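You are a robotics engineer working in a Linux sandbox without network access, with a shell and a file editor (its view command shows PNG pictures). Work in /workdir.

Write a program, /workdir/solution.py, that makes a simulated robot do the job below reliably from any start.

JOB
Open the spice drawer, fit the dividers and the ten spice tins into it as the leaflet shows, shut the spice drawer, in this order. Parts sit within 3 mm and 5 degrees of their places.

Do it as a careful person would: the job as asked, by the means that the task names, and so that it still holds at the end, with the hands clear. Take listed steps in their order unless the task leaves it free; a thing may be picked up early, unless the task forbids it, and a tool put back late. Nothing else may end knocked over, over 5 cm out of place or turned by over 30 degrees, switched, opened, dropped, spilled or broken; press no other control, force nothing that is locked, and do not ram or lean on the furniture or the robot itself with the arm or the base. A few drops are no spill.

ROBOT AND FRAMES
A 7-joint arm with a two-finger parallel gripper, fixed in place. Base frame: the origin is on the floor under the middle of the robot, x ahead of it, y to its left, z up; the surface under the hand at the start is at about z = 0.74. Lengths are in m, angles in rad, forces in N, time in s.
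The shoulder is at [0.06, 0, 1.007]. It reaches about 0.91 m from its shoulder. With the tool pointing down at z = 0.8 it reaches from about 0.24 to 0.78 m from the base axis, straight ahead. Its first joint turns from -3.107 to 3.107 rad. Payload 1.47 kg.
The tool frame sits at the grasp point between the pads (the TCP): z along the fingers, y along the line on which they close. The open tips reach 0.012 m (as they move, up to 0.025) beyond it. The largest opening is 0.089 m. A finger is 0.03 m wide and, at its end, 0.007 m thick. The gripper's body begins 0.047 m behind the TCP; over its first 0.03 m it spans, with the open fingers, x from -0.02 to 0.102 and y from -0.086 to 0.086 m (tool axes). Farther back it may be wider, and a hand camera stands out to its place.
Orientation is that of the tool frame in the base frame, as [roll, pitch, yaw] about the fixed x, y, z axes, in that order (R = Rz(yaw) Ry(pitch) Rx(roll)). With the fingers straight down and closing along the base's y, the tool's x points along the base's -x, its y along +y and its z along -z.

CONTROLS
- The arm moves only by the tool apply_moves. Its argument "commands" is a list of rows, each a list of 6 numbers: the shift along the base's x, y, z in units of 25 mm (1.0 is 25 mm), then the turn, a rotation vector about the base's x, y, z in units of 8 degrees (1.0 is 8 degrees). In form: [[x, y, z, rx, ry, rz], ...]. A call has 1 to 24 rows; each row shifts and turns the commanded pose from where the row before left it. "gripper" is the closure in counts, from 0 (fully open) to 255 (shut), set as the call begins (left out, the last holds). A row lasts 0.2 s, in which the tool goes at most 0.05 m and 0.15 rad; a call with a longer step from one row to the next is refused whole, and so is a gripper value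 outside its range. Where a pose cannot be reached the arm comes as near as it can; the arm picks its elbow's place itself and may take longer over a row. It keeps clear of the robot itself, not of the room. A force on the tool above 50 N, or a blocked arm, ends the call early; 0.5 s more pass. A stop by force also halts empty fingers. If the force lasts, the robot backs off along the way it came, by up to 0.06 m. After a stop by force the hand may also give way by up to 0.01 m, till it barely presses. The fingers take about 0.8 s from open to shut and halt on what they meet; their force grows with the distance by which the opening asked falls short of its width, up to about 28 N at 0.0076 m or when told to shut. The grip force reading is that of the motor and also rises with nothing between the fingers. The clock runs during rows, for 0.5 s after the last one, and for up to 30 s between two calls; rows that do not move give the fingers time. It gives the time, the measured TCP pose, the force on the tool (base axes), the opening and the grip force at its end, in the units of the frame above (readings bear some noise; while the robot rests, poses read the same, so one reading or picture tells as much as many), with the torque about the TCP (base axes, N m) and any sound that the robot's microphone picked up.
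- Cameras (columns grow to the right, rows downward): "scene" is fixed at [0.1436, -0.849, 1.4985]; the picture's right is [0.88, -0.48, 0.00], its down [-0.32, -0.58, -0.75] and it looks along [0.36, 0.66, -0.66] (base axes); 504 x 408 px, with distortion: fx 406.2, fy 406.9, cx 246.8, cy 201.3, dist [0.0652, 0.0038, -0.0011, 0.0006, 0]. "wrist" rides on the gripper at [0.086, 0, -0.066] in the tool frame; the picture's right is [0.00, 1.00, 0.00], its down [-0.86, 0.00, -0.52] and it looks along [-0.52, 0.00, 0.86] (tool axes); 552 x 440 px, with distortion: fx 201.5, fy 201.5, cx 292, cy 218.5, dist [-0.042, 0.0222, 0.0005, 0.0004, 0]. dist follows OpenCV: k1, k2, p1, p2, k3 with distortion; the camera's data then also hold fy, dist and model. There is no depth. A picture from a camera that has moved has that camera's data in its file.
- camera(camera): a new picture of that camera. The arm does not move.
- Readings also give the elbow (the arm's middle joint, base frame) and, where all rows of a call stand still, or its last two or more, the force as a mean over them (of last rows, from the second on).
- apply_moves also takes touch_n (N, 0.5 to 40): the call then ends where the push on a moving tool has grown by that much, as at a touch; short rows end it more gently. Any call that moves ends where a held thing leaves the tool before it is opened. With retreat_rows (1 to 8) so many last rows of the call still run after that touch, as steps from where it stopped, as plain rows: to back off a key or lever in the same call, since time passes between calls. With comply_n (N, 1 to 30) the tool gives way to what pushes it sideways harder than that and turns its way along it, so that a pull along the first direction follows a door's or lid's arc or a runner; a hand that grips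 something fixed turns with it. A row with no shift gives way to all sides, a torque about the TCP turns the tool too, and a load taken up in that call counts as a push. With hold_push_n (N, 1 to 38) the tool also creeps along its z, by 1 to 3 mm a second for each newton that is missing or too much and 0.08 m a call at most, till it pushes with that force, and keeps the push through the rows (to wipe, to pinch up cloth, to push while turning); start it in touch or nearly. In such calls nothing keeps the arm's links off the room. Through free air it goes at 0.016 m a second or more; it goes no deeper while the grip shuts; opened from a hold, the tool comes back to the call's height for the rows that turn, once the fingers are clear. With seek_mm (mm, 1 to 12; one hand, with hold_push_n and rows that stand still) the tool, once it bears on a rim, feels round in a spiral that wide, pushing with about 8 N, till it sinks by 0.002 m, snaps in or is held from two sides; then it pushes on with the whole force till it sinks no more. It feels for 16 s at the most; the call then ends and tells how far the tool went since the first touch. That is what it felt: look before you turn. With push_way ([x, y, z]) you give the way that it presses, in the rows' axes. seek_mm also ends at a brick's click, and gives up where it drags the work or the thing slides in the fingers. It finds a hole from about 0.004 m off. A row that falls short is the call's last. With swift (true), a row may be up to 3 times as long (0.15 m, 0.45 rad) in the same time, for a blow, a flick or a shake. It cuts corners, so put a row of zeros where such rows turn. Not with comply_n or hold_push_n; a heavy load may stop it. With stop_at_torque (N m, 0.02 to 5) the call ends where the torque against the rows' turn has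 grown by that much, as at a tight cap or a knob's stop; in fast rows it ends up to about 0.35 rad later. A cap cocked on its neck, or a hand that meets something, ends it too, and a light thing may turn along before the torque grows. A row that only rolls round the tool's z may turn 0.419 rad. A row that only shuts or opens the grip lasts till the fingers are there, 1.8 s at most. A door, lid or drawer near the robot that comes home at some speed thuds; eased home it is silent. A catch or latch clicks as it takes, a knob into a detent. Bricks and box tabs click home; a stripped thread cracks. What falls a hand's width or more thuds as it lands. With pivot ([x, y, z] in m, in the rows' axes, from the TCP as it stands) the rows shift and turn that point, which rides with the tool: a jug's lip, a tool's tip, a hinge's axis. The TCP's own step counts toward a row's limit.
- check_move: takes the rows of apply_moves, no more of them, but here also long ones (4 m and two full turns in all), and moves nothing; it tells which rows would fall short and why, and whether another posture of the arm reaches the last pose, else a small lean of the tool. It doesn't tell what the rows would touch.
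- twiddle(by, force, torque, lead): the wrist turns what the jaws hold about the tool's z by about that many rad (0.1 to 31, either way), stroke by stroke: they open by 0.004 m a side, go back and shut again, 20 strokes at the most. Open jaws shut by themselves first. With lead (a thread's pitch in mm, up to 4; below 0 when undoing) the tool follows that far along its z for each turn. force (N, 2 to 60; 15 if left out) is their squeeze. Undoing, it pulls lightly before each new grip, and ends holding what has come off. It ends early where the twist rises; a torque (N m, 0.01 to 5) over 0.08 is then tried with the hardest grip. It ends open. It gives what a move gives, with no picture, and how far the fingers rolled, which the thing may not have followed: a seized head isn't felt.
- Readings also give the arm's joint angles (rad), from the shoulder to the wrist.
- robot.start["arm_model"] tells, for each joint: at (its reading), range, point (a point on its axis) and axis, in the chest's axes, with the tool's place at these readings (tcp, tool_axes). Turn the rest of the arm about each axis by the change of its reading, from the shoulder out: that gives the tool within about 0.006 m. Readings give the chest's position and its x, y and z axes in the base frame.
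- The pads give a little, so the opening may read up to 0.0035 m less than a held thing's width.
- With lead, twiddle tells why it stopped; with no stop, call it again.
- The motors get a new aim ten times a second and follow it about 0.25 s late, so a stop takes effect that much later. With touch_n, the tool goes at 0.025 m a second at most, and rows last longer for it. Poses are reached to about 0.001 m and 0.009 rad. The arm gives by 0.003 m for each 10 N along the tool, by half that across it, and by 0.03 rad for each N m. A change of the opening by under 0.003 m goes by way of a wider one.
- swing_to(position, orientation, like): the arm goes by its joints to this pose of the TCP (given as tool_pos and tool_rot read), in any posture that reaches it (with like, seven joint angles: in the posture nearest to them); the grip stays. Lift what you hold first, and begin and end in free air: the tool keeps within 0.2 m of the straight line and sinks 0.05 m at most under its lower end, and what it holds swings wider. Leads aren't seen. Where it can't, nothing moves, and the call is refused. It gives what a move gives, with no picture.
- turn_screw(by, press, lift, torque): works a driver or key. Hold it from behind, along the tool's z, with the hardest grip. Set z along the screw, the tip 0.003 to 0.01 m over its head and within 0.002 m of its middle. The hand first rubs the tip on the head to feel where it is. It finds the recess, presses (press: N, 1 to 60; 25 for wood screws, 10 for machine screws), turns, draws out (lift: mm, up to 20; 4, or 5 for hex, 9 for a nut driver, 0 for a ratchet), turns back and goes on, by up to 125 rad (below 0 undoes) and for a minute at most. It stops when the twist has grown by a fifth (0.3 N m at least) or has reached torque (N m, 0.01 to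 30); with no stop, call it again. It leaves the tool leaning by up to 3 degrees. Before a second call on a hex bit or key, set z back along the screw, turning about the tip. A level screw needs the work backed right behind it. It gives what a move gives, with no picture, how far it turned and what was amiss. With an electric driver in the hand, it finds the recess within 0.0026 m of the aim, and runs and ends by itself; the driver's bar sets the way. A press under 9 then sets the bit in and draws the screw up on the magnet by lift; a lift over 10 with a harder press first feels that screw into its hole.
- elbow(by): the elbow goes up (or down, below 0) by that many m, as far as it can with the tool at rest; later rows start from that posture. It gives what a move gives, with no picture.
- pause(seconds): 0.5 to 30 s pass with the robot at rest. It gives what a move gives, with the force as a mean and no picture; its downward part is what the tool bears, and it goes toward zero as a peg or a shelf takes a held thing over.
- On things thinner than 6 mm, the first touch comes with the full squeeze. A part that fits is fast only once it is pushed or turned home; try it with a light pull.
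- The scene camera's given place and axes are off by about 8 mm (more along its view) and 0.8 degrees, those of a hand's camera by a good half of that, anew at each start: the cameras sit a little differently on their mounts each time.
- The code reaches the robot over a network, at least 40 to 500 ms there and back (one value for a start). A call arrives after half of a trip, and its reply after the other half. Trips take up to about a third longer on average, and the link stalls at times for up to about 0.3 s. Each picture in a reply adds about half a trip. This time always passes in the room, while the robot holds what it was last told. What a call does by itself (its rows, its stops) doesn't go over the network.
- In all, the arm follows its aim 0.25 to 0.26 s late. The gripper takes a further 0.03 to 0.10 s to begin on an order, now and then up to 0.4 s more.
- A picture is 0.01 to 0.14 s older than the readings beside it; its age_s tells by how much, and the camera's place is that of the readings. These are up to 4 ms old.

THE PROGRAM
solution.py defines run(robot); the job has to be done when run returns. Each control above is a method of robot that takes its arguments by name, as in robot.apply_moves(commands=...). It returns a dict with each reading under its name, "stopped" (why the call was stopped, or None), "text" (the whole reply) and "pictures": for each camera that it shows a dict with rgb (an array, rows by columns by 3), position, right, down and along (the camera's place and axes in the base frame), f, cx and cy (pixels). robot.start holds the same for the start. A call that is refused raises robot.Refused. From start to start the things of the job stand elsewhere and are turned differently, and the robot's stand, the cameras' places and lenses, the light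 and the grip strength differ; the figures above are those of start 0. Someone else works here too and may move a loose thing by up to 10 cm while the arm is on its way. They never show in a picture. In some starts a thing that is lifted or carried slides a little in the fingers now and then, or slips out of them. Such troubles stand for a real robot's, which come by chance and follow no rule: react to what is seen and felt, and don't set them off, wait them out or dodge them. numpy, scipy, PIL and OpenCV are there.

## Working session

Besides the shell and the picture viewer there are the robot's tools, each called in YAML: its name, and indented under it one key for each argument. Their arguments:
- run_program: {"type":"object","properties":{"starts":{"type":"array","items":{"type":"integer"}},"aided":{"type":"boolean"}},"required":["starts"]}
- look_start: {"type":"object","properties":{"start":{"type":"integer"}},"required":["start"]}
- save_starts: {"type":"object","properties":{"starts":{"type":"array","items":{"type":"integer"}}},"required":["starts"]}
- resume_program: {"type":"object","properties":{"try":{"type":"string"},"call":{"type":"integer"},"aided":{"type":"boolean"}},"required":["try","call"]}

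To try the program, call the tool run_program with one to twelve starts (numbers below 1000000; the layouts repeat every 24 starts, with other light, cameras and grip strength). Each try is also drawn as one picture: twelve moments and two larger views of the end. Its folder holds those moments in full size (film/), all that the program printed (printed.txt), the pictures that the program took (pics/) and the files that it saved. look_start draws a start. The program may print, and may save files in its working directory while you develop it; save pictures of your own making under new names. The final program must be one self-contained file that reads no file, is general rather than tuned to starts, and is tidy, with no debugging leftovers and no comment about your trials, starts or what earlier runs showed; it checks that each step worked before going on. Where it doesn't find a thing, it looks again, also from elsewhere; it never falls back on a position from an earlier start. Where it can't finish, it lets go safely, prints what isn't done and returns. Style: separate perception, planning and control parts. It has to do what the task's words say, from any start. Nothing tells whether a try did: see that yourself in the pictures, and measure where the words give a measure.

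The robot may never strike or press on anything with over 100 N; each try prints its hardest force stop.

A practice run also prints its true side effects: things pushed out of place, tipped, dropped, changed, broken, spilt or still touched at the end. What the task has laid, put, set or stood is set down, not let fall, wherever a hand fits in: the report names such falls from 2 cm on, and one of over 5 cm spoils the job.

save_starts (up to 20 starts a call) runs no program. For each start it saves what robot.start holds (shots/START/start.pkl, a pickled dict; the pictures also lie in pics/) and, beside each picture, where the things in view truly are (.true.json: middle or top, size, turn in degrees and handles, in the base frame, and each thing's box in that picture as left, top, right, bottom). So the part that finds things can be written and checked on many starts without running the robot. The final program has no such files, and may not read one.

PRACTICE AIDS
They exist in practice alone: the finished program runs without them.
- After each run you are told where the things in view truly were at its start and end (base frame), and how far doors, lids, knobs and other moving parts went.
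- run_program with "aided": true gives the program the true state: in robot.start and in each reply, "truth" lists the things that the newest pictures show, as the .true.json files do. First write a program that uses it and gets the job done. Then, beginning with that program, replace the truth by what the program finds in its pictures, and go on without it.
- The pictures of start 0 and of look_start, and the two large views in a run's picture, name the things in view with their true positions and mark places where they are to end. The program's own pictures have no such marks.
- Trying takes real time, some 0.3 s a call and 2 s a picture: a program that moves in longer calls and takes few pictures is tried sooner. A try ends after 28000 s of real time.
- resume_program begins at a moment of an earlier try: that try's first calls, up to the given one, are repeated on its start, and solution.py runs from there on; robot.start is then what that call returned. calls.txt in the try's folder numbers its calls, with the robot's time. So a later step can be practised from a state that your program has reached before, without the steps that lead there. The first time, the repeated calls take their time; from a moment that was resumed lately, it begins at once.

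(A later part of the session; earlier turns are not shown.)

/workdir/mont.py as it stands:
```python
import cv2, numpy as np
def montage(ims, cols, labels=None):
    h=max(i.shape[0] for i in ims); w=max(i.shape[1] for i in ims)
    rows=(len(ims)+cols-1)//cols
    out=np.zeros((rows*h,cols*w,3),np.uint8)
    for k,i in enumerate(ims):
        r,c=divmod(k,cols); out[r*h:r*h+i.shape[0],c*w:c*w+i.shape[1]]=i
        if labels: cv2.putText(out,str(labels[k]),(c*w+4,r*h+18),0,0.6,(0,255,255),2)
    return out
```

```bash
cd /workdir && cat src/b_see.py
```

```text
# ======================================================================================
# Perception: pictures
# ======================================================================================

class Camera:
    """A camera's error on its mount: a shift and a turn in its own axes."""

    def __init__(self):
        self.error = np.zeros(6)


class View:
    """One picture. A wrist picture also knows the tool's pose and where the hand blocks the sight."""

    def __init__(self, picture, camera, on_tool=None, opening=0.0):
        self.rgb = np.asarray(picture["rgb"], np.float32)
        self.camera = camera
        self.given = Pose(np.array(picture["position"], float),
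                          Rotation.from_matrix(np.column_stack(
                              [picture[k] for k in ("right", "down", "along")])).as_matrix())
        self.focal = np.array([picture["f"], picture.get("fy", picture["f"])], float)
        self.centre = np.array([picture["cx"], picture["cy"]], float)
        self.dist = np.array(picture.get("dist", np.zeros(5)), float)
        self.tool = None if on_tool is None else self.given @ on_tool.inverse()
        self.usable = np.zeros(self.rgb.shape[:2], np.uint8)
        self.usable[3:-3, 3:-3] = 1
        if self.tool is not None:
            self.mask_hand(opening)

    def mask_hand(self, opening):
        hand = np.zeros_like(self.usable)
        for solid in finger_solids(self.tool, opening):
            outline = cv2.convexHull(self.project(solid.corners()).astype(np.float32))
            cv2.fillConvexPoly(hand, np.round(outline).astype(np.int32), 1)
        hand[int(self.project(self.tool.world(BODY_RIM))[1]):] = 1
        margin = 7 if self.camera.error.any() else 21
        self.usable[cv2.dilate(hand, np.ones((margin, margin), np.uint8)) > 0] = 0

    def mixed(self, matrix):
        """The same view with its colour channels mixed."""
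        other = copy(self)
        other.rgb = self.rgb @ matrix.astype(np.float32)
        return other

    def pose(self, error=None):
        return self.given.nudged(self.camera.error if error is None else error)

    @property
    def eye(self):
        return self.pose().p

    def project(self, points, error=None):
        q = self.pose(error).local(points)
        x, y = np.moveaxis(q[..., :2] / np.maximum(q[..., 2:], 1e-3), -1, 0)
        r2 = np.minimum(x * x + y * y, 5.0)
        k1, k2, p1, p2, k3 = self.dist
        radial = 1 + r2 * (k1 + r2 * (k2 + r2 * k3))
        bent = np.stack([x * radial + 2 * p1 * x * y + p2 * (r2 + 2 * x * x),
                         y * radial + 2 * p2 * x * y + p1 * (r2 + 2 * y * y)], -1)
        return np.clip(bent * self.focal + self.centre, -1e4, 1e4)

    def sees(self, points, solids=()):
        """Which of these points are in the picture and hidden neither by the hand nor by the solids."""
        points = np.asarray(points, float)
        flat, eye = points.reshape(-1, 3), self.eye
        pixels = np.clip(np.round(self.project(flat)).astype(int), 0, np.array(self.usable.shape[::-1]) - 1)
        seen = (self.usable[pixels[:, 1], pixels[:, 0]] > 0) & (self.pose().local(flat)[:, 2] > 0.01)
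        for solid in solids:
            seen[seen] = ~solid.hides(eye, flat[seen])
        return seen.reshape(points.shape[:-1])

    def pick(self, pixels):
        pixels = np.asarray(pixels, np.float32)
        grid = pixels.reshape(-1, pixels.shape[-2], 2)
        values = cv2.remap(self.rgb, grid, None, cv2.INTER_CUBIC, borderMode=cv2.BORDER_REPLICATE)
        return values.reshape(pixels.shape[:-1] + (3,))

    def colours(self, points):
        return self.pick(self.project(points))


class Plane:
    """A grid on the xy plane of a frame, onto which pictures are rectified."""

    def __init__(self, frame, x_range, y_range, step):
        self.frame, self.step = frame, step
        x, y = np.meshgrid(np.arange(*x_range, step), np.arange(*y_range, step))
        self.points = frame.world(np.stack([x, y, np.zeros_like(x)], -1))

    def edge_field(self, view, solids=(), faint=0.02):
        """Edge directions as doubled angles (complex, of size 0 to 1), and where the view sees the plane."""
        seen = view.sees(self.points, solids)
        image = np.log(cv2.GaussianBlur(np.maximum(view.colours(self.points), 0), (0, 0), 0.8) + 25)
        slope = (cv2.Sobel(image, -1, 1, 0) + 1j * cv2.Sobel(image, -1, 0, 1)) / 8
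        directions = (slope ** 2).sum(-1) / ((np.abs(slope) ** 2).sum(-1) + faint ** 2)
        return directions * seen, seen

    def stamp(self, offsets, weights):
        """A correlation kernel with these weights at these xy offsets."""
        half = int(np.abs(offsets).max() / self.step) + 2
        kernel = np.zeros((2 * half + 1,) * 2, np.asarray(weights).dtype)
        columns, rows = (np.round(offsets[:, :2] / self.step).astype(int) + half).T
        np.add.at(kernel, (rows, columns), weights)
        return kernel / len(offsets)

    def mean_over(self, image, offsets):
        """At each grid point, the mean of the image over a pattern of offsets."""
        return correlate(image, self.stamp(offsets, np.ones(len(offsets))))

    def agreement(self, directions, offsets, normals):
        """At each grid point, how well the edges there follow an outline with these normal angles."""
        kernel = self.stamp(offsets, np.exp(2j * normals))
        return correlate(directions.real, kernel.real) + correlate(directions.imag, kernel.imag)

    def best_pose(self, yaws, score_turned):
        """The frame on the floor, and its score, at which a pattern turned by R scores best."""
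        best = (None, -np.inf)
        for yaw in yaws:
            score = score_turned(turn((yaw - self.frame.yaw) * Z))
            if score.max() > best[1]:
                best = (Pose.upright(*self.points.reshape(-1, 3)[score.argmax()][:2], 0, yaw), float(score.max()))
        return best

    def peaks(self, score, apart, least):
        """Local maxima as (score, point), the best first."""
        tops = (score == ndimage.maximum_filter(score, int(2 * apart / self.step) + 1)) & (score > least)
        return sorted(zip(score[tops], self.points[tops]), key=lambda peak: -peak[0])


def correlate(image, kernel):
    return cv2.filter2D(image.astype(np.float32), -1, kernel.astype(np.float32), borderType=cv2.BORDER_CONSTANT)


def circle(radius, count=48):
    angles = np.arange(count) * 2 * np.pi / count
    return radius * np.column_stack([np.cos(angles), np.sin(angles), 0 * angles]), angles


def disc(radius):
    return np.vstack([circle(radius * share, count)[0] for share, count in ((0.35, 8), (0.7, 16), (1, 24))])


# ======================================================================================
# Perception: fitting models to edges
# ======================================================================================

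def lines(segments, step):
    """Points along segments, each with its segment's direction."""
    points, tangents = [], []
    for start, end in np.asarray(segments, float):
        count = max(2, int(np.linalg.norm(end - start) / step + 0.01))
        points.append(start + np.outer((np.arange(count) + 0.5) / count, end - start))
        tangents.append(np.tile(unit(end - start), (count, 1)))
    return np.vstack(points), np.vstack(tangents)


def find_edges(view, pixels, normals, reach):
    """For each pixel, the offset along its normal of the best edge within reach, and whether there is one."""
    offsets = np.arange(-reach - 1, reach + 1.01, 0.25)
    along = normals[:, None, ::-1] * (-1, 1)
    ladder = pixels[:, None] + offsets[None, :, None] * normals[:, None]
    profile = np.mean([view.pick(ladder + k * along) for k in (-1.2, 0, 1.2)], 0)
    slope = 4 * np.linalg.norm(ndimage.gaussian_filter1d(profile, 2.5, axis=1, order=1, mode="nearest"), axis=2)
    before, here, after = slope[:, 2:-4], slope[:, 3:-3], slope[:, 4:-2]
    merit = np.where((here >= before) & (here > after), np.sqrt(here), 0) * np.exp(-0.5 * (offsets[3:-3] / reach) ** 2)
    best = np.arange(len(pixels)), merit.argmax(1)
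    a, b, c = before[best], here[best], after[best]
    found = (merit[best] > 0) & (b > 1.5 + 0.02 * np.abs(profile).mean((1, 2)))
    return offsets[3:-3][best[1]] + 0.25 * np.clip(0.5 * (a - c) / (a - 2 * b + c - 1e-9), -1, 1), found


@dataclass
class Fit:
    values: np.ndarray
    support: float      # share of the model's visible outline that lies on an edge
    count: int          # visible points on the outline


def fit_edges(views, outline, start, spread, reaches, solids=lambda values, view: (), camera=None):
    """Adjust a model's values, within about their spread, till its outline lies on the views' edges.

    outline(values, view) gives points and tangents; solids(values, view) gives what may hide them.
    With a camera, that camera's error on its mount is adjusted along with the values.
    """
    size = len(start)
    x, prior, spread = np.array(start, float), np.array(start, float), np.array(spread, float)
    if camera is not None:
        x, prior, spread = np.r_[x, camera.error], np.r_[prior, np.zeros(6)], np.r_[spread, [0.004] * 3, [0.008] * 3]
    marks, count = [], 0

    def misses(x):
        error = None if camera is None else x[size:]
        return np.concatenate([((view.project(outline(x[:size], view)[0][index], error) - edge) * normal).sum(1)
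                               for view, index, edge, normal in marks])

    for reach in reaches:
        marks, count = [], 0
        for view in views:
            points, tangents = outline(x[:size], view)
            pixels = view.project(points)
            along = view.project(points + 1e-3 * tangents) - pixels
            index = np.flatnonzero(view.sees(points, solids(x[:size], view)) & (np.linalg.norm(along, axis=1) > 0.05))
            if len(index):
                normals = unit(along[index])[:, ::-1] * (-1, 1)
                offsets, found = find_edges(view, pixels[index], normals, reach)
                marks.append((view, index[found], (pixels[index] + offsets[:, None] * normals)[found], normals[found]))
                count += len(index)
        if sum(len(mark[1]) for mark in marks) < 2 * len(x):
            return Fit(x[:size], 0.0, count)
        miss = misses(x)
        slopes = np.column_stack([(misses(x + 1e-4 * step) - miss) / 1e-4 for step in np.eye(len(x))])
        step = np.zeros(len(x))
        for _ in range(8):
            weighted = slopes.T / (1 + ((miss + slopes @ step) / max(0.25 * reach, 0.4)) ** 2)
            step = -np.linalg.solve(weighted @ slopes + np.diag(spread ** -2), weighted @ miss + (x - prior) / spread ** 2)
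        x = x + step
        if camera is not None:
            camera.error = x[size:]
    return Fit(x[:size], float((np.abs(misses(x)) < 0.9).sum() / count), count)


def fit_pose(views, guess, outline, spread, reaches, solids=(), own_solid=None):
    """Fit a rigid thing. outline(eye) is in its own frame; spread covers its shift and turn, 0 meaning held fixed."""
    free = np.flatnonzero(spread)
    shapes = {view: outline(guess.local(view.eye)) for view in views}

    def pose(values):
        return guess.nudged(np.bincount(free, values, 6))

    def placed(values, view):
        at, (points, tangents) = pose(values), shapes[view]
        return at.world(points), tangents @ at.R.T

    def hiding(values, view):
        return [*solids, own_solid(pose(values))] if own_solid else solids

    fit = fit_edges(views, placed, np.zeros(len(free)), np.asarray(spread)[free], reaches, hiding)
    return pose(fit.values), fit


def fit_held(view, guess, outline, own_solid=None):
    """Where a part sits in the fingers now: it may have slid along them or swung about the closing axis."""
    fits = [fit_pose([view], guess.shifted(slid * view.tool.R[:, 2]), outline, (0.003, 0.001, 0.004, 0.004, 0.03, 0.004),
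                     (6, 4, 3, 2), own_solid=own_solid) for slid in (0, 0.004, 0.008, 0.012)]
    return max(zip(fits, (0.03, 0, 0, 0)), key=lambda pair: pair[0][1].support + pair[1])[0]


def rod_outline(start, end, radius, eye):
    """The two lines along which a round rod is seen against its background."""
    start, end = np.array(start, float), np.array(end, float)
    axis = unit(end - start)
    towards = (eye - start) - axis * (axis @ (eye - start))
    cosine = min(radius / (np.linalg.norm(towards) + 1e-9), 1.0)
    sides = [radius * (cosine * unit(towards) + s * np.sqrt(1 - cosine ** 2) * np.cross(axis, unit(towards))) for s in (-1, 1)]
    return [(start + side, end + side) for side in sides]


def rectangle(x_range, half_width, z):
    corners = [(x_range[0], -half_width, z), (x_range[0], half_width, z), (x_range[1], half_width, z), (x_range[1], -half_width, z)]
    return [(corners[k - 1], corners[k]) for k in range(4)]


# ======================================================================================
# Perception: the cabinet and its drawer
# ======================================================================================

def search_cabinet(views, near=None):
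    """Find the cabinet's dark top, anywhere within reach or near a guess. Gives its frame and a score up to 1."""
    middle, half_depth = np.mean(CABINET_X), np.ptp(CABINET_X) / 2
    if near is None:
        plane = Plane(Pose.upright(0, 0, CABINET_TOP), (-1.1, 1.2), (-1.15, 1.15), 0.007)
        yaws = np.radians(np.arange(0, 180, 3))
    else:
        plane = Plane(Pose.upright(*near.world((middle, 0, CABINET_TOP))), (-0.34, 0.34), (-0.34, 0.34), 0.004)
        yaws = near.yaw + np.radians(np.arange(-9, 9.1, 1.5))
    directions, dark, sightings = 0j, 0.0, 1e-6
    for view in views:
        edges, seen = plane.edge_field(view)
        directions, sightings = directions + edges, sightings + seen
        dark += seen & (view.colours(plane.points).mean(-1) < 0.62 * np.percentile(view.rgb.mean(-1), 75))
    directions, dark = ndimage.gaussian_filter(directions / sightings, 1.0) * 1.3, dark / sightings
    distance = np.hypot(plane.points[..., 0], plane.points[..., 1])
    rim, tangents = lines(rectangle((-half_depth, half_depth), CABINET_HALF, 0), plane.step)
    inside = np.array(list(product(np.linspace(-0.85, 0.85, 9) * half_depth, np.linspace(-0.9, 0.9, 17) * CABINET_HALF, [0])))

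    def score_turned(R):
        along = tangents @ R.T
        rimmed = plane.agreement(directions, rim @ R.T, np.arctan2(along[:, 1], along[:, 0]) + np.pi / 2)
        return rimmed * plane.mean_over(dark, inside @ R.T) * ((distance > 0.45) & (distance < 1.0))

    top, score = plane.best_pose(yaws, score_turned)
    away = top.yaw if heading(top.yaw) @ top.p > 0 else top.yaw + np.pi
    return Pose.upright(*(top.p - middle * heading(away)), away), score


def furniture_outline(slide, eye):
    """Clear edges of the cabinet and of the drawer, in the cabinet's frame."""
    fixed = rectangle(CABINET_X, CABINET_HALF, CABINET_TOP)
    fixed.append(rectangle(CABINET_X, PANEL_HALF, CABINET_TOP - BOARD)[1])
    eye = eye + slide * X
    moving = rod_outline((0, 0.012 - HANDLE_HALF, HANDLE_Z), (0, HANDLE_HALF - 0.012, HANDLE_Z), HANDLE_RADIUS, eye)
    for s in (-1, 1):
        moving += rod_outline((0.01, s * HANDLE_HALF, HANDLE_Z), (PANEL_X[0] - 0.006, s * HANDLE_HALF, HANDLE_Z), HANDLE_RADIUS, eye)
    if slide > TRAVEL / 2:
        moving += rectangle(PANEL_X, PANEL_HALF, PANEL_Z[1])
        for x, half in ((TRAY_X[1], TRAY_HALF), (TRAY_X[1] + BACK_WALL, TRAY_HALF + SIDE_WALL)):
            moving += [edge for k, edge in enumerate(rectangle((TRAY_X[0], x), half, TRAY_TOP)) if k != 1]
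    return np.array(fixed), np.array(moving) - slide * X


def furniture_edges(cabinet, slide, view):
    points, tangents = lines(np.vstack(furniture_outline(slide, cabinet.local(view.eye))), 0.005)
    return cabinet.world(points), tangents @ cabinet.R.T


def furniture_hiders(cabinet, slide):
    case, _, *drawer = furniture_solids(cabinet, slide)
    return [case, *drawer[:5], drawer[6]]


def calibrate(shut_views, open_views, cabinet, slide, reaches, solids=()):
    """Fit the cabinet's frame, the drawer's slide and the wrist camera's mount to views from several sides."""
    def state(values, view):
        return Pose.upright(values[0], values[1], 0, values[2]), values[3] if view in open_views else 0.0

    views = [*shut_views, *open_views]
    fit = fit_edges(views, lambda values, view: furniture_edges(*state(values, view), view),
                    [*cabinet.p[:2], cabinet.yaw, slide], [0.02, 0.02, 0.05, 0.01], reaches,
                    lambda values, view: [*furniture_hiders(*state(values, view)), *solids], views[0].camera)
    return state(fit.values, None)[0], fit.values[3], fit


def measure_slide(view, cabinet, slide, solids=(), reaches=(5, 3, 2)):
    """How far the drawer stands out, given a guess within a few millimetres."""
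    def outline(values, view):
        points, tangents = lines(furniture_outline(slide, cabinet.local(view.eye))[1], 0.005)
        across = np.abs(tangents[:, 1]) > 0.9
        return cabinet.world(points[across] + (slide - values[0]) * X), tangents[across] @ cabinet.R.T

    fit = fit_edges([view], outline, [slide], [0.01], reaches,
                    lambda values, view: [*furniture_hiders(cabinet, values[0]), *solids])
    return fit.values[0], fit


def table_colour(views, cabinet, slide):
    plane = Plane(cabinet.at_height(TABLE_Z), (TABLE_X[0] + 0.03, 0.15), (TABLE_Y[0] + 0.03, TABLE_Y[1] - 0.03), 0.01)
    solids = furniture_solids(cabinet, slide)
    return np.median(np.vstack([view.colours(plane.points)[view.sees(plane.points, solids)] for view in views]), 0)


# ======================================================================================
# Perception: tins
# ======================================================================================

def colour_miss(colour, name):
    """How unlike a tin's lid a relative colour is; shade and a white sheen count for little."""
    colour, lid = np.asarray(colour, float), np.array(TIN_COLOURS[name])
    basis = np.column_stack([0.16 * lid, 0.07 * np.array(TIN_COLOURS["salt"])])
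    covariance = basis @ basis.T + 0.03 ** 2 * np.eye(3)
    miss = colour - lid
    return np.sqrt(np.einsum("...i,ij,...j", miss, np.linalg.inv(covariance), miss))


def lid_colour(views, top, white, solids=()):
    points = top + disc(0.75 * TIN_RADIUS)
    samples = np.vstack([view.colours(points)[view.sees(points, solids)] for view in views])
    return np.median(samples, 0) / white if len(samples) > 8 else np.full(3, 9.0)


def search_lids(views, plane, solids):
    """Round outlines of a lid's size on a plane, as (score, middle)."""
    rim, angles = circle(TIN_RADIUS - 0.0005, 72)
    total, weight = 0.0, 0.0
    for view in views:
        directions, seen = plane.edge_field(view, solids, 0.012)
        sight = view.eye - plane.points
        sharpness = np.abs(sight[..., 2]) / (sight ** 2).sum(-1) ** 1.5
        sharpness *= plane.mean_over(seen, rim) > 0.6
        total += sharpness * plane.agreement(directions, rim, angles)
        weight += sharpness * plane.mean_over(seen, rim)
    return plane.peaks(total / (weight + 0.2), 0.02, 0.45)[:30]


def tin_outline(eye):
    """What the eye sees of a tin's two rims and of its sides, in the tin's frame."""
    rim, angles = circle(TIN_RADIUS - 0.0005)
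    tangents = np.column_stack([-np.sin(angles), np.cos(angles), 0 * angles])
    facing = rim @ eye > 1.5 * TIN_RADIUS ** 2
    parts = []
    for end in (TIN_HEIGHT / 2 - 0.0004, 0.0004 - TIN_HEIGHT / 2):
        shown = facing | (eye[2] / end > 1)
        parts.append((rim[shown] + end * Z, tangents[shown]))
    if facing.any():
        seam = TIN_HEIGHT / 2 - LID_HEIGHT
        parts.append(lines(rod_outline((0, 0, 0.004 - TIN_HEIGHT / 2), (0, 0, seam - 0.003), BODY_RADIUS, eye)
                           + rod_outline((0, 0, seam + 0.001), (0, 0, TIN_HEIGHT / 2 - 0.002), TIN_RADIUS - 0.0002, eye), 0.003))
    return tuple(np.vstack(part) for part in zip(*parts))


def locate_tins(views, plane, names, white, solids):
    """The poses of those named tins whose lids lie on the plane."""
    tins, costs = [], []
    for score, top in search_lids(views, plane, solids):
        near = sorted((view for view in views if view.sees(top[None], solids)[0]), key=lambda view: np.linalg.norm(view.eye - top))[:2]
        if near:
            others = [tin_solid(other) for other in tins if np.linalg.norm(other.p - top) < 0.15]
            pose, fit = fit_pose(near, Pose.upright(*(top - TIN_HEIGHT / 2 * Z)), tin_outline, (0.004, 0.004, 0, 0, 0, 0),
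                                 (4, 3, 2), solids + others)
            if fit.support > 0.5 and score + fit.support > 1.25 and all(np.linalg.norm(pose.p - other.p) > 0.042 for other in tins):
                colour = lid_colour(near, pose.p + TIN_HEIGHT / 2 * Z, white, solids)
                tins.append(pose)
                costs.append([colour_miss(colour, name) + 4 * max(1.6 - score - fit.support, 0) for name in TIN_COLOURS])
    if not tins:
        return {}
    costs, all_names = np.array(costs), list(TIN_COLOURS)
    return {all_names[j]: tins[i] for i, j in zip(*linear_sum_assignment(np.minimum(costs, 8)))
            if costs[i, j] < 6.5 and all_names[j] in names}


# ======================================================================================
# Perception: dividers and their rack
# ======================================================================================

def woodiness(colours, white):
    """From 0 to 1, how much each colour looks like a divider's."""
    red, green, blue = np.moveaxis(np.maximum(colours, 1) / white, -1, 0)
    return (np.clip((0.82 - blue / red) / 0.15, 0, 1) * np.clip((blue / red - 0.22) / 0.1, 0, 1)
            * np.clip((0.17 - np.abs(green / red - 0.8)) / 0.06, 0, 1) * np.clip((red - 0.25) / 0.15, 0, 1))


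def search_rack(view, plane, filled, yaws, white, solids):
    """Find the rack by the dividers in its filled slots (slot: length). Gives its frame and a score up to 1."""
    upper, lower = (plane.points + (z - plane.frame.p[2]) * Z for z in (RACK_FLOOR + HIGH - 0.001, RACK_TOP + 0.004))
    wood = np.minimum(*(woodiness(view.colours(points), white) * view.sees(points, solids) for points in (upper, lower)))

    def pattern(slots, start, end, aside):
        return lines([((s * (length / 2 * start[0] + start[1]), (slot - 2) * RACK_PITCH + y, 0),
                       (s * (length / 2 * end[0] + end[1]), (slot - 2) * RACK_PITCH + y, 0))
                      for slot, length in slots.items() for s in (-1, 1) for y in aside], plane.step)[0]

    next_slots = {min(filled) - 1: SHORT, max(filled) + 1: SHORT}
    patterns = [(1.0, pattern(filled, (0, 0), (1, 0), (-0.0015, 0.0015))), (-0.4, pattern(filled, (0, 0), (1, 0), (-0.013, 0.013))),
                (-0.4, pattern(filled, (1, 0.002), (1, 0.022), (0,))), (-0.4, pattern(next_slots, (0, 0), (1, 0), (0,)))]
    return plane.best_pose(yaws, lambda R: sum(weight * plane.mean_over(wood, offsets @ R.T) for weight, offsets in patterns))


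def wood_view(view, white):
    """The view with wood made to stand out, and shadows played down."""
    red, _, blue = np.eye(3) * white.mean() / white
    return view.mixed(np.column_stack([1.5 * (red - blue), np.full(3, 0.07), np.zeros(3)]))


def divider_outline(length, eye):
    """A divider's outer edges as the eye sees them, and the near lips of the notches on top of the long one."""
    x, y, z = length / 2, THICK / 2, HIGH / 2
    notches = [(k - 1.5) * GUIDE_PITCH for k in range(4)] if length == LONG else []
    stops = [-x, *(at + s * NOTCH / 2 for at in notches for s in (-1, 1)), x]
    along = [((a + 0.001, s * y, z), (b - 0.001, s * y, z)) for a, b in zip(stops[::2], stops[1::2]) for s in (-1, 1)]
    upright = [((e * x, s * y, 0.002 - z), (e * x, s * y, z - 0.002)) for e in (-1, 1) for s in (-1, 1)]
    lips = [(at + np.sign(eye[0] - at) * NOTCH / 2, z) for at in notches]
    ends = [(e * x, -z if e * eye[0] > x else z) for e in (-1, 1)]
    across = [((at, -0.5 * y, level), (at, 0.5 * y, level)) for at, level in lips + ends]
    return tuple(np.vstack(part) for part in zip(lines(along, 0.005), lines(upright, 0.005), lines(across, 0.0003)))


def fit_standing_divider(views, guess, length, solids):
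    """Fit an upright divider whose height is known and whose place is known to a few millimetres."""
    fits = [fit_pose(views, guess.shifted(along * guess.R[:, 0]), partial(divider_outline, length), (0.004, 0.003, 0, 0, 0, 0.03),
                     (6, 4, 3, 2), solids, partial(divider_solid, length=length)) for along in (0, -0.006, 0.006)]
    return max(fits, key=lambda pair: pair[1].support)


def rack_outline(eye):
    """The ends and top edges of the rack's ribs, and the rim of its base."""
    edges = [edge for slot in range(5) for s in (-1, 1) for edge in np.array(
        rectangle((-RACK_HALF[0], RACK_HALF[0]), 0.0027, RACK_TOP)) + ((slot - 2) * RACK_PITCH + s * (RIB_PAIR / 2 - 0.0027)) * Y]
    return lines(edges + rectangle((-RACK_HALF[0], RACK_HALF[0]), RACK_HALF[1], RACK_FLOOR), 0.004)


def search_bare_rack(view, plane, yaws, white, solids):
    """Find the rack as a black patch of its size. Gives its frame and a score up to 1."""
    points = plane.points + (RACK_FLOOR + 0.003 - plane.frame.p[2]) * Z
    black = ((view.colours(points) / white).mean(-1) < 0.6) & view.sees(points, solids)
    inside = np.array(list(product(np.linspace(-1, 1, 23) * RACK_HALF[0], np.linspace(-1, 1, 43) * RACK_HALF[1], [0])))
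    around = np.vstack([lines(rectangle((-RACK_HALF[0] - d, RACK_HALF[0] + d), RACK_HALF[1] + d, 0), plane.step)[0]
                        for d in (0.003, 0.007, 0.011)])
    return plane.best_pose(yaws, lambda R: plane.mean_over(black, inside @ R.T) - plane.mean_over(black, around @ R.T))


def locate_rack(view, plane, yaws, filled, white, solids):
    """The rack's frame, by its dividers if it holds any, and a score up to 1."""
    spread, reaches = (0.004, 0.004, 0, 0, 0, 0.03), (5, 3, 2, 2)
    if not filled:
        rough, score = search_bare_rack(view, plane, yaws, white, solids)
        return fit_pose([view], rough, rack_outline, spread, reaches, solids)[0], score

    def outline(eye):
        slots = [(rack_slot(Pose.upright(0, 0), slot).p, length) for slot, length in filled.items()]
        parts = [(divider_outline(length, eye - at), at) for at, length in slots]
        return np.vstack([points + at for (points, _), at in parts]), np.vstack([tangents for (_, tangents), _ in parts])

    rough, score = search_rack(view, plane, filled, yaws, white, solids)
    return fit_pose([wood_view(view, white)], rough, outline, spread, reaches, solids)[0], score


# ======================================================================================
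# Perception: the leaflet
# ======================================================================================

def read_plan(view, cabinet, white):
    """The tins' names from the leaflet's view from above, back row first and left to right, or None."""
    plane = Plane(leaflet_frame(cabinet), (-0.12, 0.36), (-0.24, 0.09), 0.001)
    directions, _ = plane.edge_field(view, faint=0.015)
    grid = np.array([((column - 2) * PLAN_PITCH, (row - 0.5) * PLAN_PITCH, 0) for row in range(2) for column in range(5)])
    best = (-1.0, None, None)
    for scale in np.arange(0.7, 1.41, 0.035):
        rim, angles = circle(0.37 * PLAN_PITCH * scale)
        roundness = cv2.GaussianBlur(plane.agreement(directions, rim, angles), (0, 0), 1.0)
        for skew in np.radians(np.arange(-8, 8.1, 2)):
            spots = scale * grid @ turn(skew * Z).T
            score = plane.mean_over(roundness, spots)
            if score.max() > best[0]:
                best = (score.max(), plane.points.reshape(-1, 3)[score.argmax()] + spots @ plane.frame.R.T, scale)
    score, spots, scale = best
    patch = disc(0.22 * PLAN_PITCH * scale) @ plane.frame.R.T
    colours = np.array([np.median(view.colours(spot + patch), 0) for spot in spots]) / white
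    colours *= np.mean(list(TIN_COLOURS.values())) / colours.mean()
    names = list(TIN_COLOURS)
    costs = np.column_stack([colour_miss(colours, name) for name in names])
    rows, columns = linear_sum_assignment(costs)
    clear = score > 0.3 and costs[rows, columns].max() < 6 and view.sees(spots).all()
    return [names[k] for k in columns] if clear else None
```

```bash
cd /workdir && cat src/c_plan.py && cat exp/e2.py rec.py t22.py dev.py
```

```text
# ======================================================================================
# Planning: what is known of the table
# ======================================================================================

@dataclass
class World:
    cabinet: Pose = None
    slide: float = 0.0
    white: np.ndarray = None                        # the table's colour in the wrist camera
    tins: dict = field(default_factory=dict)        # name: pose
    rack: Pose = None
    racked: dict = field(default_factory=lambda: {0: SHORT, 1: SHORT, 2: SHORT, 3: SHORT, 4: LONG})
    fitted: set = field(default_factory=set)        # indices into divider_places

    @property
    def drawer(self):
        return drawer_frame(self.cabinet, self.slide)

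    def rack_solids(self):
        if self.rack is None:
            return []
        return [rack_solid(self.rack)] + [divider_solid(rack_slot(self.rack, slot), length) for slot, length in self.racked.items()]

    def fitted_solids(self):
        return [divider_solid(*place) for k, place in enumerate(divider_places(self.drawer)) if k in self.fitted]

    def tin_solids(self, without=()):
        return [tin_solid(pose) for name, pose in self.tins.items() if name not in without]

    def hiders(self, without=()):
        """What may stand between a camera and a part."""
        return furniture_hiders(self.cabinet, self.slide) + self.fitted_solids() + self.tin_solids(without)

    def obstacles(self, without=()):
        return (furniture_solids(self.cabinet, self.slide) + surroundings(self.cabinet) + self.rack_solids()
                + self.fitted_solids() + self.tin_solids(without))

    def in_tray(self, name):
        x, y, z = self.drawer.local(self.tins[name].p)
        return TRAY_X[0] < x < TRAY_X[1] and abs(y) < TRAY_HALF and z > TRAY_FLOOR + TIN_RADIUS

    def move_drawer(self, slide):
        shift = (self.slide - slide) * self.cabinet.R[:, 0]
        self.tins = {name: pose.shifted(shift) if self.in_tray(name) else pose for name, pose in self.tins.items()}
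        self.slide = slide

    def opened(self):
        return replace(self, slide=TRAVEL)


def surroundings(cabinet):
    """Room for the leaflet, and for whatever stands beyond the table's ends."""
    spans = [((LEAFLET_FOOT - 0.03, LEAFLET_Y[0], TABLE_Z), (TABLE_X[1], LEAFLET_Y[1], 0.86)),
             ((LEAFLET_FOOT + 0.04, LEAFLET_Y[0], TABLE_Z), (TABLE_X[1], LEAFLET_Y[1], 1.02))]
    spans += [((TABLE_X[0], s * 0.72, TABLE_Z), (TABLE_X[1], s * 0.9, 0.95)) for s in (-1, 1)]
    return [Box.between(cabinet, np.array(low), np.array(high)) for low, high in spans]


class HeightMap:
    """How high things stand around the robot, each widened by a margin."""
    STEP, HALF = 0.002, 1.1

    def __init__(self, solids, margin):
        self.heights = np.full((int(2 * self.HALF / self.STEP),) * 2, TABLE_Z, np.float32)
        for points in sorted((solid.surface(0.1) for solid in solids), key=lambda points: points[:, 2].max()):
            widened = (points[:, None] + circle(margin, 12)[0]).reshape(-1, 3)
            cv2.fillConvexPoly(self.heights, cv2.convexHull(self.cells(widened)), float(points[:, 2].max()))

    def cells(self, points):
        return np.clip(np.round((points[..., :2] + self.HALF) / self.STEP), 0, len(self.heights) - 1).astype(np.int32)

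    def headroom(self, points):
        """The least height of these points over what stands beneath them."""
        cells = self.cells(points)
        return float((points[..., 2] - self.heights[cells[..., 1], cells[..., 0]]).min())


# ======================================================================================
# Planning: reach and ways
# ======================================================================================

def wrist_joints(tool):
    """Where the arm's last axis begins, and the joint before it when that is nearest to the shoulder."""
    axis = tool.R[:, 2]
    root = tool.p - WRIST_TO_TCP * axis
    inward = SHOULDER - root
    return root, root + WRIST_OFFSET * unit(inward - axis * (inward @ axis))


def within_reach(tool):
    return np.linalg.norm(wrist_joints(tool)[1] - SHOULDER) < UPPER_ARM + FOREARM - 0.011


def drawn_in(tool):
    """The pose, moved towards the robot as far as its reach demands."""
    while not within_reach(tool) and np.linalg.norm((tool.p - SHOULDER)[:2]) > 0.3:
        tool = tool.shifted(-0.003 * heading(bearing(tool.p)))
    return tool


@lru_cache(maxsize=None)
def hand_points(opening):
    return np.vstack([solid.surface(0.007) for solid in hand_solids(Pose(np.zeros(3), np.eye(3)), opening)])


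def arm_points(tool, opening):
    """Points on the hand, and on the underside of the wrist and the forearm."""
    root, joint = wrist_joints(tool)
    spine = lines([(tool.world((0, 0, -0.17)), root), (root, joint), (joint, (joint + SHOULDER) / 2)], 0.025)[0]
    under = np.vstack([circle(0.055 * np.cos(a), 12)[0] - 0.055 * np.sin(a) * Z for a in (0, 0.7, 1.3)])
    return np.vstack([tool.world(hand_points(round(opening, 3))), (spine[:, None] + under).reshape(-1, 3)])


def hand_angles(tool):
    """The yaw along which the hand's camera faces, and the hand's lean as a rotation vector."""
    axis = np.cross(-Z, tool.R[:, 2])
    lean = unit(axis) * np.arctan2(np.linalg.norm(axis), -tool.R[2, 2])
    facing = -(turn(-lean) @ tool.R)[:, 0]
    return np.arctan2(facing[1], facing[0]), lean


def twist(tool):
    """About what the arm's last joint reads; it is 0 where the camera faces the shoulder."""
    return wrap(bearing(tool.p) - hand_angles(tool)[0] - np.pi)


def way_between(start, goal, stride):
    """Poses from start to goal, turning the way that keeps the last joint within its range."""
    (yaw, lean), (_, last_lean) = hand_angles(start), hand_angles(goal)
    swing = wrap(bearing(goal.p) - bearing(start.p)) - (twist(goal) - twist(start))
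    count = max(1, np.linalg.norm(goal.p - start.p) / stride, (abs(swing) + np.linalg.norm(last_lean - lean)) / 0.14)
    shares = np.linspace(0, 1, int(np.ceil(count)) + 1)[1:]
    return [Pose(start.p + s * (goal.p - start.p), turn(lean + s * (last_lean - lean)) @ hand_pose(start.p, yaw + s * swing).R)
            for s in shares]


def plan_route(start, goal, opening, obstacles, load=np.zeros((0, 3))):
    """Up, across and down, no higher than the hand and its load (points in the tool's frame) need."""
    level = max(start.p[2], goal.p[2])
    if np.linalg.norm((goal.p - start.p)[:2]) > 0.012 or np.linalg.norm(turn_vector(goal.R @ start.R.T)) > 0.1:
        heights = HeightMap(obstacles, 0.018)
        across = [start.at_height(level), *way_between(start.at_height(level), goal.at_height(level), 0.015)]
        room = min(heights.headroom(np.vstack([arm_points(tool, opening), tool.world(load)])) for tool in across)
        level += max(0.0, 0.012 - room)
    return [drawn_in(tool) for tool in (start.at_height(level), goal.at_height(level), goal)]


def viewpoint(point, yaw):
    """The hand at a point, leant outward and drawn in if it is out of reach."""
    tools = [hand_pose(point, yaw, lean) for lean in (0, 0.15, 0.3)]
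    return next(filter(within_reach, tools), drawn_in(tools[-1]))


# ======================================================================================
# Planning: grasps and places
# ======================================================================================

TIN_OPENING, TIN_RELEASE, DIVIDER_OPENING, DIVIDER_RELEASE, HANDLE_OPENING = 0.064, 0.054, 0.028, 0.018, 0.036
CELL_GRIP, TABLE_GRIP, DIVIDER_GRIP = 0.0125, 0.024, 0.016   # how far the fingertips reach below a part's top
HOVER = 0.06


def first_clear(candidates, opening, obstacles):
    """The first of these tool poses that can be reached from above, with ample room if possible."""
    candidates = [tool for tool in candidates
                  if abs(twist(tool)) < 1.9 and within_reach(tool) and within_reach(tool.shifted(0.03 * Z))]
    for margin in (0.012, 0.006, 0.003) if candidates else ():
        heights = HeightMap(obstacles, margin)
        for tool in candidates:
            if heights.headroom(arm_points(tool, opening)) > min(margin, 0.008):
                return tool
    return None


def pinch(top, yaw, lean, depth, width, roll=0.0):
    """The tool whose pads close on a part to a depth below a point on its top, leant about the closing axis."""
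    tool = hand_pose(top, yaw, lean, yaw + np.pi).nudged((0, 0, 0, roll, 0, 0))
    return tool.shifted(-depth / 2 * Z - (tip_reach(width) - depth / 2) * tool.R[:, 2])


def yaws_about(point):
    """Yaws for the hand, those that twist the wrist least first."""
    return [bearing(point) + np.pi + angle for angle in sorted(np.radians(np.arange(-105, 106, 7.5)), key=abs)]


def upright_tin_grasp(world, name, depth):
    top = world.tins[name].p + TIN_HEIGHT / 2 * Z
    return first_clear([pinch(top, yaw, 0, depth, 2 * TIN_RADIUS) for yaw in yaws_about(top)], TIN_OPENING, world.obstacles([name]))


def any_tin_grasp(world, name):
    """A grasp for moving a tin about the table, leant no more than it takes to reach it."""
    top, obstacles = world.tins[name].p + TIN_HEIGHT / 2 * Z, world.obstacles([name])
    postures = product(np.radians([0, 10, -10, 20, -20, 30, -30, 37, 44, 51, 58]), np.radians([0, 7, -7, 13, -13]))
    for lean, roll in sorted(postures, key=lambda pair: abs(pair[0]) + 3.5 * abs(pair[1])):
        grasp = first_clear([pinch(top, yaw, lean, depth, 2 * TIN_RADIUS, roll) for depth in (TABLE_GRIP, CELL_GRIP)
                             for yaw in yaws_about(top)], TIN_OPENING, obstacles)
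        if grasp is not None:
            return grasp
    return None


def handle_grasp(world):
    """From above and in front, so that the hand stays clear of the cabinet's top."""
    tool = hand_pose(world.drawer.world((0, 0, HANDLE_Z)), world.cabinet.yaw - np.pi / 2, 0.45, world.cabinet.yaw)
    return tool.shifted(-0.008 * tool.R[:, 2])


def drawer_sweep(cabinet):
    """The room that the drawer, and the fingers on its handle, pass through."""
    spans = [((PANEL_X[0] - TRAVEL, -PANEL_HALF, TABLE_Z), (PANEL_X[1], PANEL_HALF, PANEL_Z[1])),
             ((-TRAVEL - HANDLE_RADIUS, -HANDLE_HALF - HANDLE_RADIUS, TABLE_Z), (0, HANDLE_HALF + HANDLE_RADIUS, PANEL_Z[1])),
             ((-TRAVEL - 0.075, -0.025, TABLE_Z), (0, 0.025, PANEL_Z[1]))]
    return [Box.between(cabinet, np.array(low), np.array(high)) for low, high in spans]


def blocks_drawer(cabinet, points, margin=0.007):
    return min(box.distance(points).min() for box in drawer_sweep(cabinet)) < margin


def tins_to_move(world):
    """The tins that block the drawer or that an upright hand cannot take beside the open drawer, nearest first."""
    names = [name for name, pose in world.tins.items()
             if blocks_drawer(world.cabinet, tin_solid(pose).surface()) or upright_tin_grasp(world.opened(), name, CELL_GRIP) is None]
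    return sorted(names, key=lambda name: np.linalg.norm(world.tins[name].p - SHOULDER))


def parking_places(world, name):
    """Free places for a tin within easy reach: roomy ones first, and among them the near ones."""
    spots = Plane(world.cabinet.at_height(TABLE_Z + TIN_HEIGHT / 2), (TABLE_X[0] + 0.045, 0.2),
                  (TABLE_Y[0] + 0.055, TABLE_Y[1] - 0.055), 0.01).points.reshape(-1, 3)
    fixed = np.min([solid.distance(spots) for solid in drawer_sweep(world.cabinet) + world.opened().obstacles(world.tins)], 0)
    loose = np.min([np.ones(len(spots))] + [solid.distance(spots) for solid in world.tin_solids([name])], 0)
    room = np.minimum(fixed, loose)
    reach = np.linalg.norm((spots - SHOULDER)[:, :2], axis=1)
    cost = np.linalg.norm(spots - world.tins[name].p, axis=1) + 40 * np.maximum(0.05 - room, 0)
    usable = np.flatnonzero((room > 0.036) & (reach < 0.675) & (reach > 0.33))
    return [Pose.upright(*spots[k]) for k in usable[np.argsort(cost[usable])]]


def plan_parking(world, name, held):
    """The tool pose at which to set a held tin down on the table; held is the tin in the tool's frame."""
    obstacles = world.obstacles([name])
    for place in parking_places(world, name)[:60]:
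        tool = first_clear([Pose.upright(*place.p, yaw) @ held.inverse() for yaw in yaws_about(place.p)], TIN_RELEASE, obstacles)
        if tool is not None and upright_tin_grasp(replace(world.opened(), tins={**world.tins, name: place}), name, CELL_GRIP):
            return tool
    return None


def divider_grasp(pose, length, obstacles):
    """From above. A short divider is taken by its half away from the camera, as the long one will cross its middle."""
    offsets = (0, GUIDE_PITCH) if length == LONG else (0.031, 0.024, 0.036)
    yaws = sorted((pose.yaw, pose.yaw + np.pi), key=lambda yaw: abs(twist(hand_pose(pose.p, yaw))))
    for lean in np.radians([0, 7, 14]):
        grasp = first_clear([pinch(pose.p + HIGH / 2 * Z + offset * heading(yaw), yaw, lean, DIVIDER_GRIP, THICK)
                             for yaw in yaws for offset in offsets], DIVIDER_OPENING, obstacles)
        if grasp is not None:
            return grasp
    return None


def racked_grasp(world, slot):
    others = replace(world, racked={k: length for k, length in world.racked.items() if k != slot})
    return divider_grasp(rack_slot(world.rack, slot), world.racked[slot], others.obstacles())


def rack_grasp(rack):
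    """The tool on the pair of ribs in the rack's middle."""
    yaw = min((rack.yaw, rack.yaw + np.pi), key=lambda yaw: abs(twist(hand_pose(rack.p, yaw))))
    return pinch(rack.p + (RACK_TOP - rack.p[2]) * Z, yaw, 0, 0.008, RIB_PAIR)


def plan_rack_place(world):
    """The nearest place at which the rack clears the drawer and leaves every divider within grasp, or None."""
    moves = product(np.arange(-8, 9) / 100, np.arange(-6, 15) / 100, np.radians([0, 12, -12, 24, -24]))
    shape = world.rack.local(np.vstack([solid.surface(0.012) for solid in world.rack_solids()]))
    staying = surroundings(world.cabinet) + world.tin_solids()
    for x, y, yaw in sorted(moves, key=lambda move: np.hypot(*move[:2]) + 0.1 * abs(move[2])):
        place, slack = world.rack @ Pose.upright(x, y, 0, yaw), 0.006 if any((x, y, yaw)) else 0.0
        points = place.world(shape)
        if blocks_drawer(world.cabinet, points, 0.005 + 1.5 * slack):
            continue
        if slack and (world.cabinet.local(points[points[:, 2] < RACK_FLOOR])[:, 0].min() < TABLE_X[0] + 0.01
                      or min(solid.distance(points).min() for solid in staying) < 0.01):
            continue
        if all(racked_grasp(replace(world.opened(), rack=place @ Pose.upright(0, np.sign(slot - 2) * slack), tins={}), slot)
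               for slot in (4, 0, 3, 1)):
            return place
    return None
_insert = Job.insert_divider
def insert_divider(job, index, held):
    arm, world = job.arm, job.world
    if index == 1:
        place, length = divider_places(world.drawer)[1]
        job.travel(place.at_height(PANEL_Z[1] + HIGH / 2 + 0.008) @ held.inverse(), load=divider_solid(held, length).surface())
        job.see_held_divider(held, length)
        place, length = divider_places(world.drawer)[1]
        log('place', place.p*1e3)
        for dx in (1.0, 2.0, 0, -1, -2, 3, 4):
            at = place.shifted(dx / 1000 * world.cabinet.R[:, 0])
            arm.move([at.at_height(TRAY_TOP + HIGH / 2 + 0.003) @ held.inverse()], touch=3)
            stopped = arm.move([at.at_height(TRAY_TOP + HIGH / 2 - 0.012) @ held.inverse()], 0.0008, touch=1.8)
            p = arm.pose @ held
            end = job.caught_end(held) if stopped else None
            log('RESULT', dx, stopped, 'ends', [world.drawer.local(p.world((s * length / 2, 0, -HIGH / 2))) * 1e3 for s in (1, -1)], end, arm.state['wrist_force'], arm.state['wrist_torque'])
            for t in REC[0].truth:
                if ('divider' in t['name'] and t['centre'][2] > 0.775) or 'now' in t: log('     ', {k: v for k, v in t.items() if k in ('centre', 'foot_top_z', 'tilt', 'now', 'handles')})
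            arm.move([arm.aim.at_height((at.at_height(TRAY_TOP + HIGH / 2 + 0.003) @ held.inverse()).p[2])], arm.SLOW)
    return _insert(job, index, held)
Job.insert_divider = insert_divider
from dev import *
def load_rec(run):
    out=[]
    with open(f'runs/{run}/rec.pkl','rb') as f:
        while True:
            try: n,k,r=pickle.load(f)
            except EOFError: break
            if r.get('pictures'):
                r['pictures']={c:{**p,'rgb':cv2.imdecode(p['rgb'],1)} for c,p in r['pictures'].items()}
            out.append((n,k,r))
    return out
from rec import *
import sys; R=load_rec(sys.argv[1])
prev=tool_of(R[0][2]); res=[]; cum=np.zeros(3); cumr=np.zeros(3)
for i,(n,k,r) in enumerate(R[1:],1):
    if 'tool_pos' not in r: continue
    now=tool_of(r)
    if n=='apply_moves':
        C=np.array(k['commands']); d=C[:,:3].sum(0)*.025
        Rr=np.eye(3)
        for c in C: Rr=turn(c[3:]*np.radians(8))@Rr
        e=(now.p-prev.p-d)*1e3; er=np.degrees(turn_vector(now.R@(Rr@prev.R).T))
        if r['stopped']: cum[:]=0; cumr[:]=0
        else: cum+=e; cumr+=er; res.append((i,*e,*er))
        if i<int(sys.argv[2]): print(i,len(C),f'{np.linalg.norm(d)*1e3:6.1f}',e,'cum',cum,'rot',er,cumr,'T' if 'touch_n' in k else '', 'STOP' if r['stopped'] else '', k.get('gripper',''))
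    else: cum[:]=0; cumr[:]=0
    prev=now
import pickle, json, time, glob
from lib import *
from truth import start_truth
from mont import montage
np.set_printoptions(suppress=True,precision=2,linewidth=200)
def tool_of(r): return Pose(np.array(r['tool_pos']),Rotation.from_euler('xyz',r['tool_rot']).as_matrix())
def on_tool_of(s): return tool_of(s).inverse()@View(s['pictures']['wrist'],Camera()).given
def true_cab(T):
    d=T['spice drawer']; h=np.array(d['handles'][0])-np.array(d['axis'])*d['now']; return Pose.upright(h[0],h[1],0,np.arctan2(-d['axis'][1],-d['axis'][0]))
def bgr(v,scale=1): return cv2.resize(np.ascontiguousarray(np.clip(v.rgb,0,255).astype(np.uint8)[:,:,::-1]),None,fx=scale,fy=scale,interpolation=cv2.INTER_CUBIC)
def dots(im,v,P,scale=1,col=(0,255,0),solids=None):
    if solids is not None: P=P[v.sees(P,solids)]
    for u in (v.project(P)+.5)*scale-.5:
        if abs(u).max()<5000: cv2.circle(im,(int(round(u[0])),int(round(u[1]))),0,col,-1)
    return im
```

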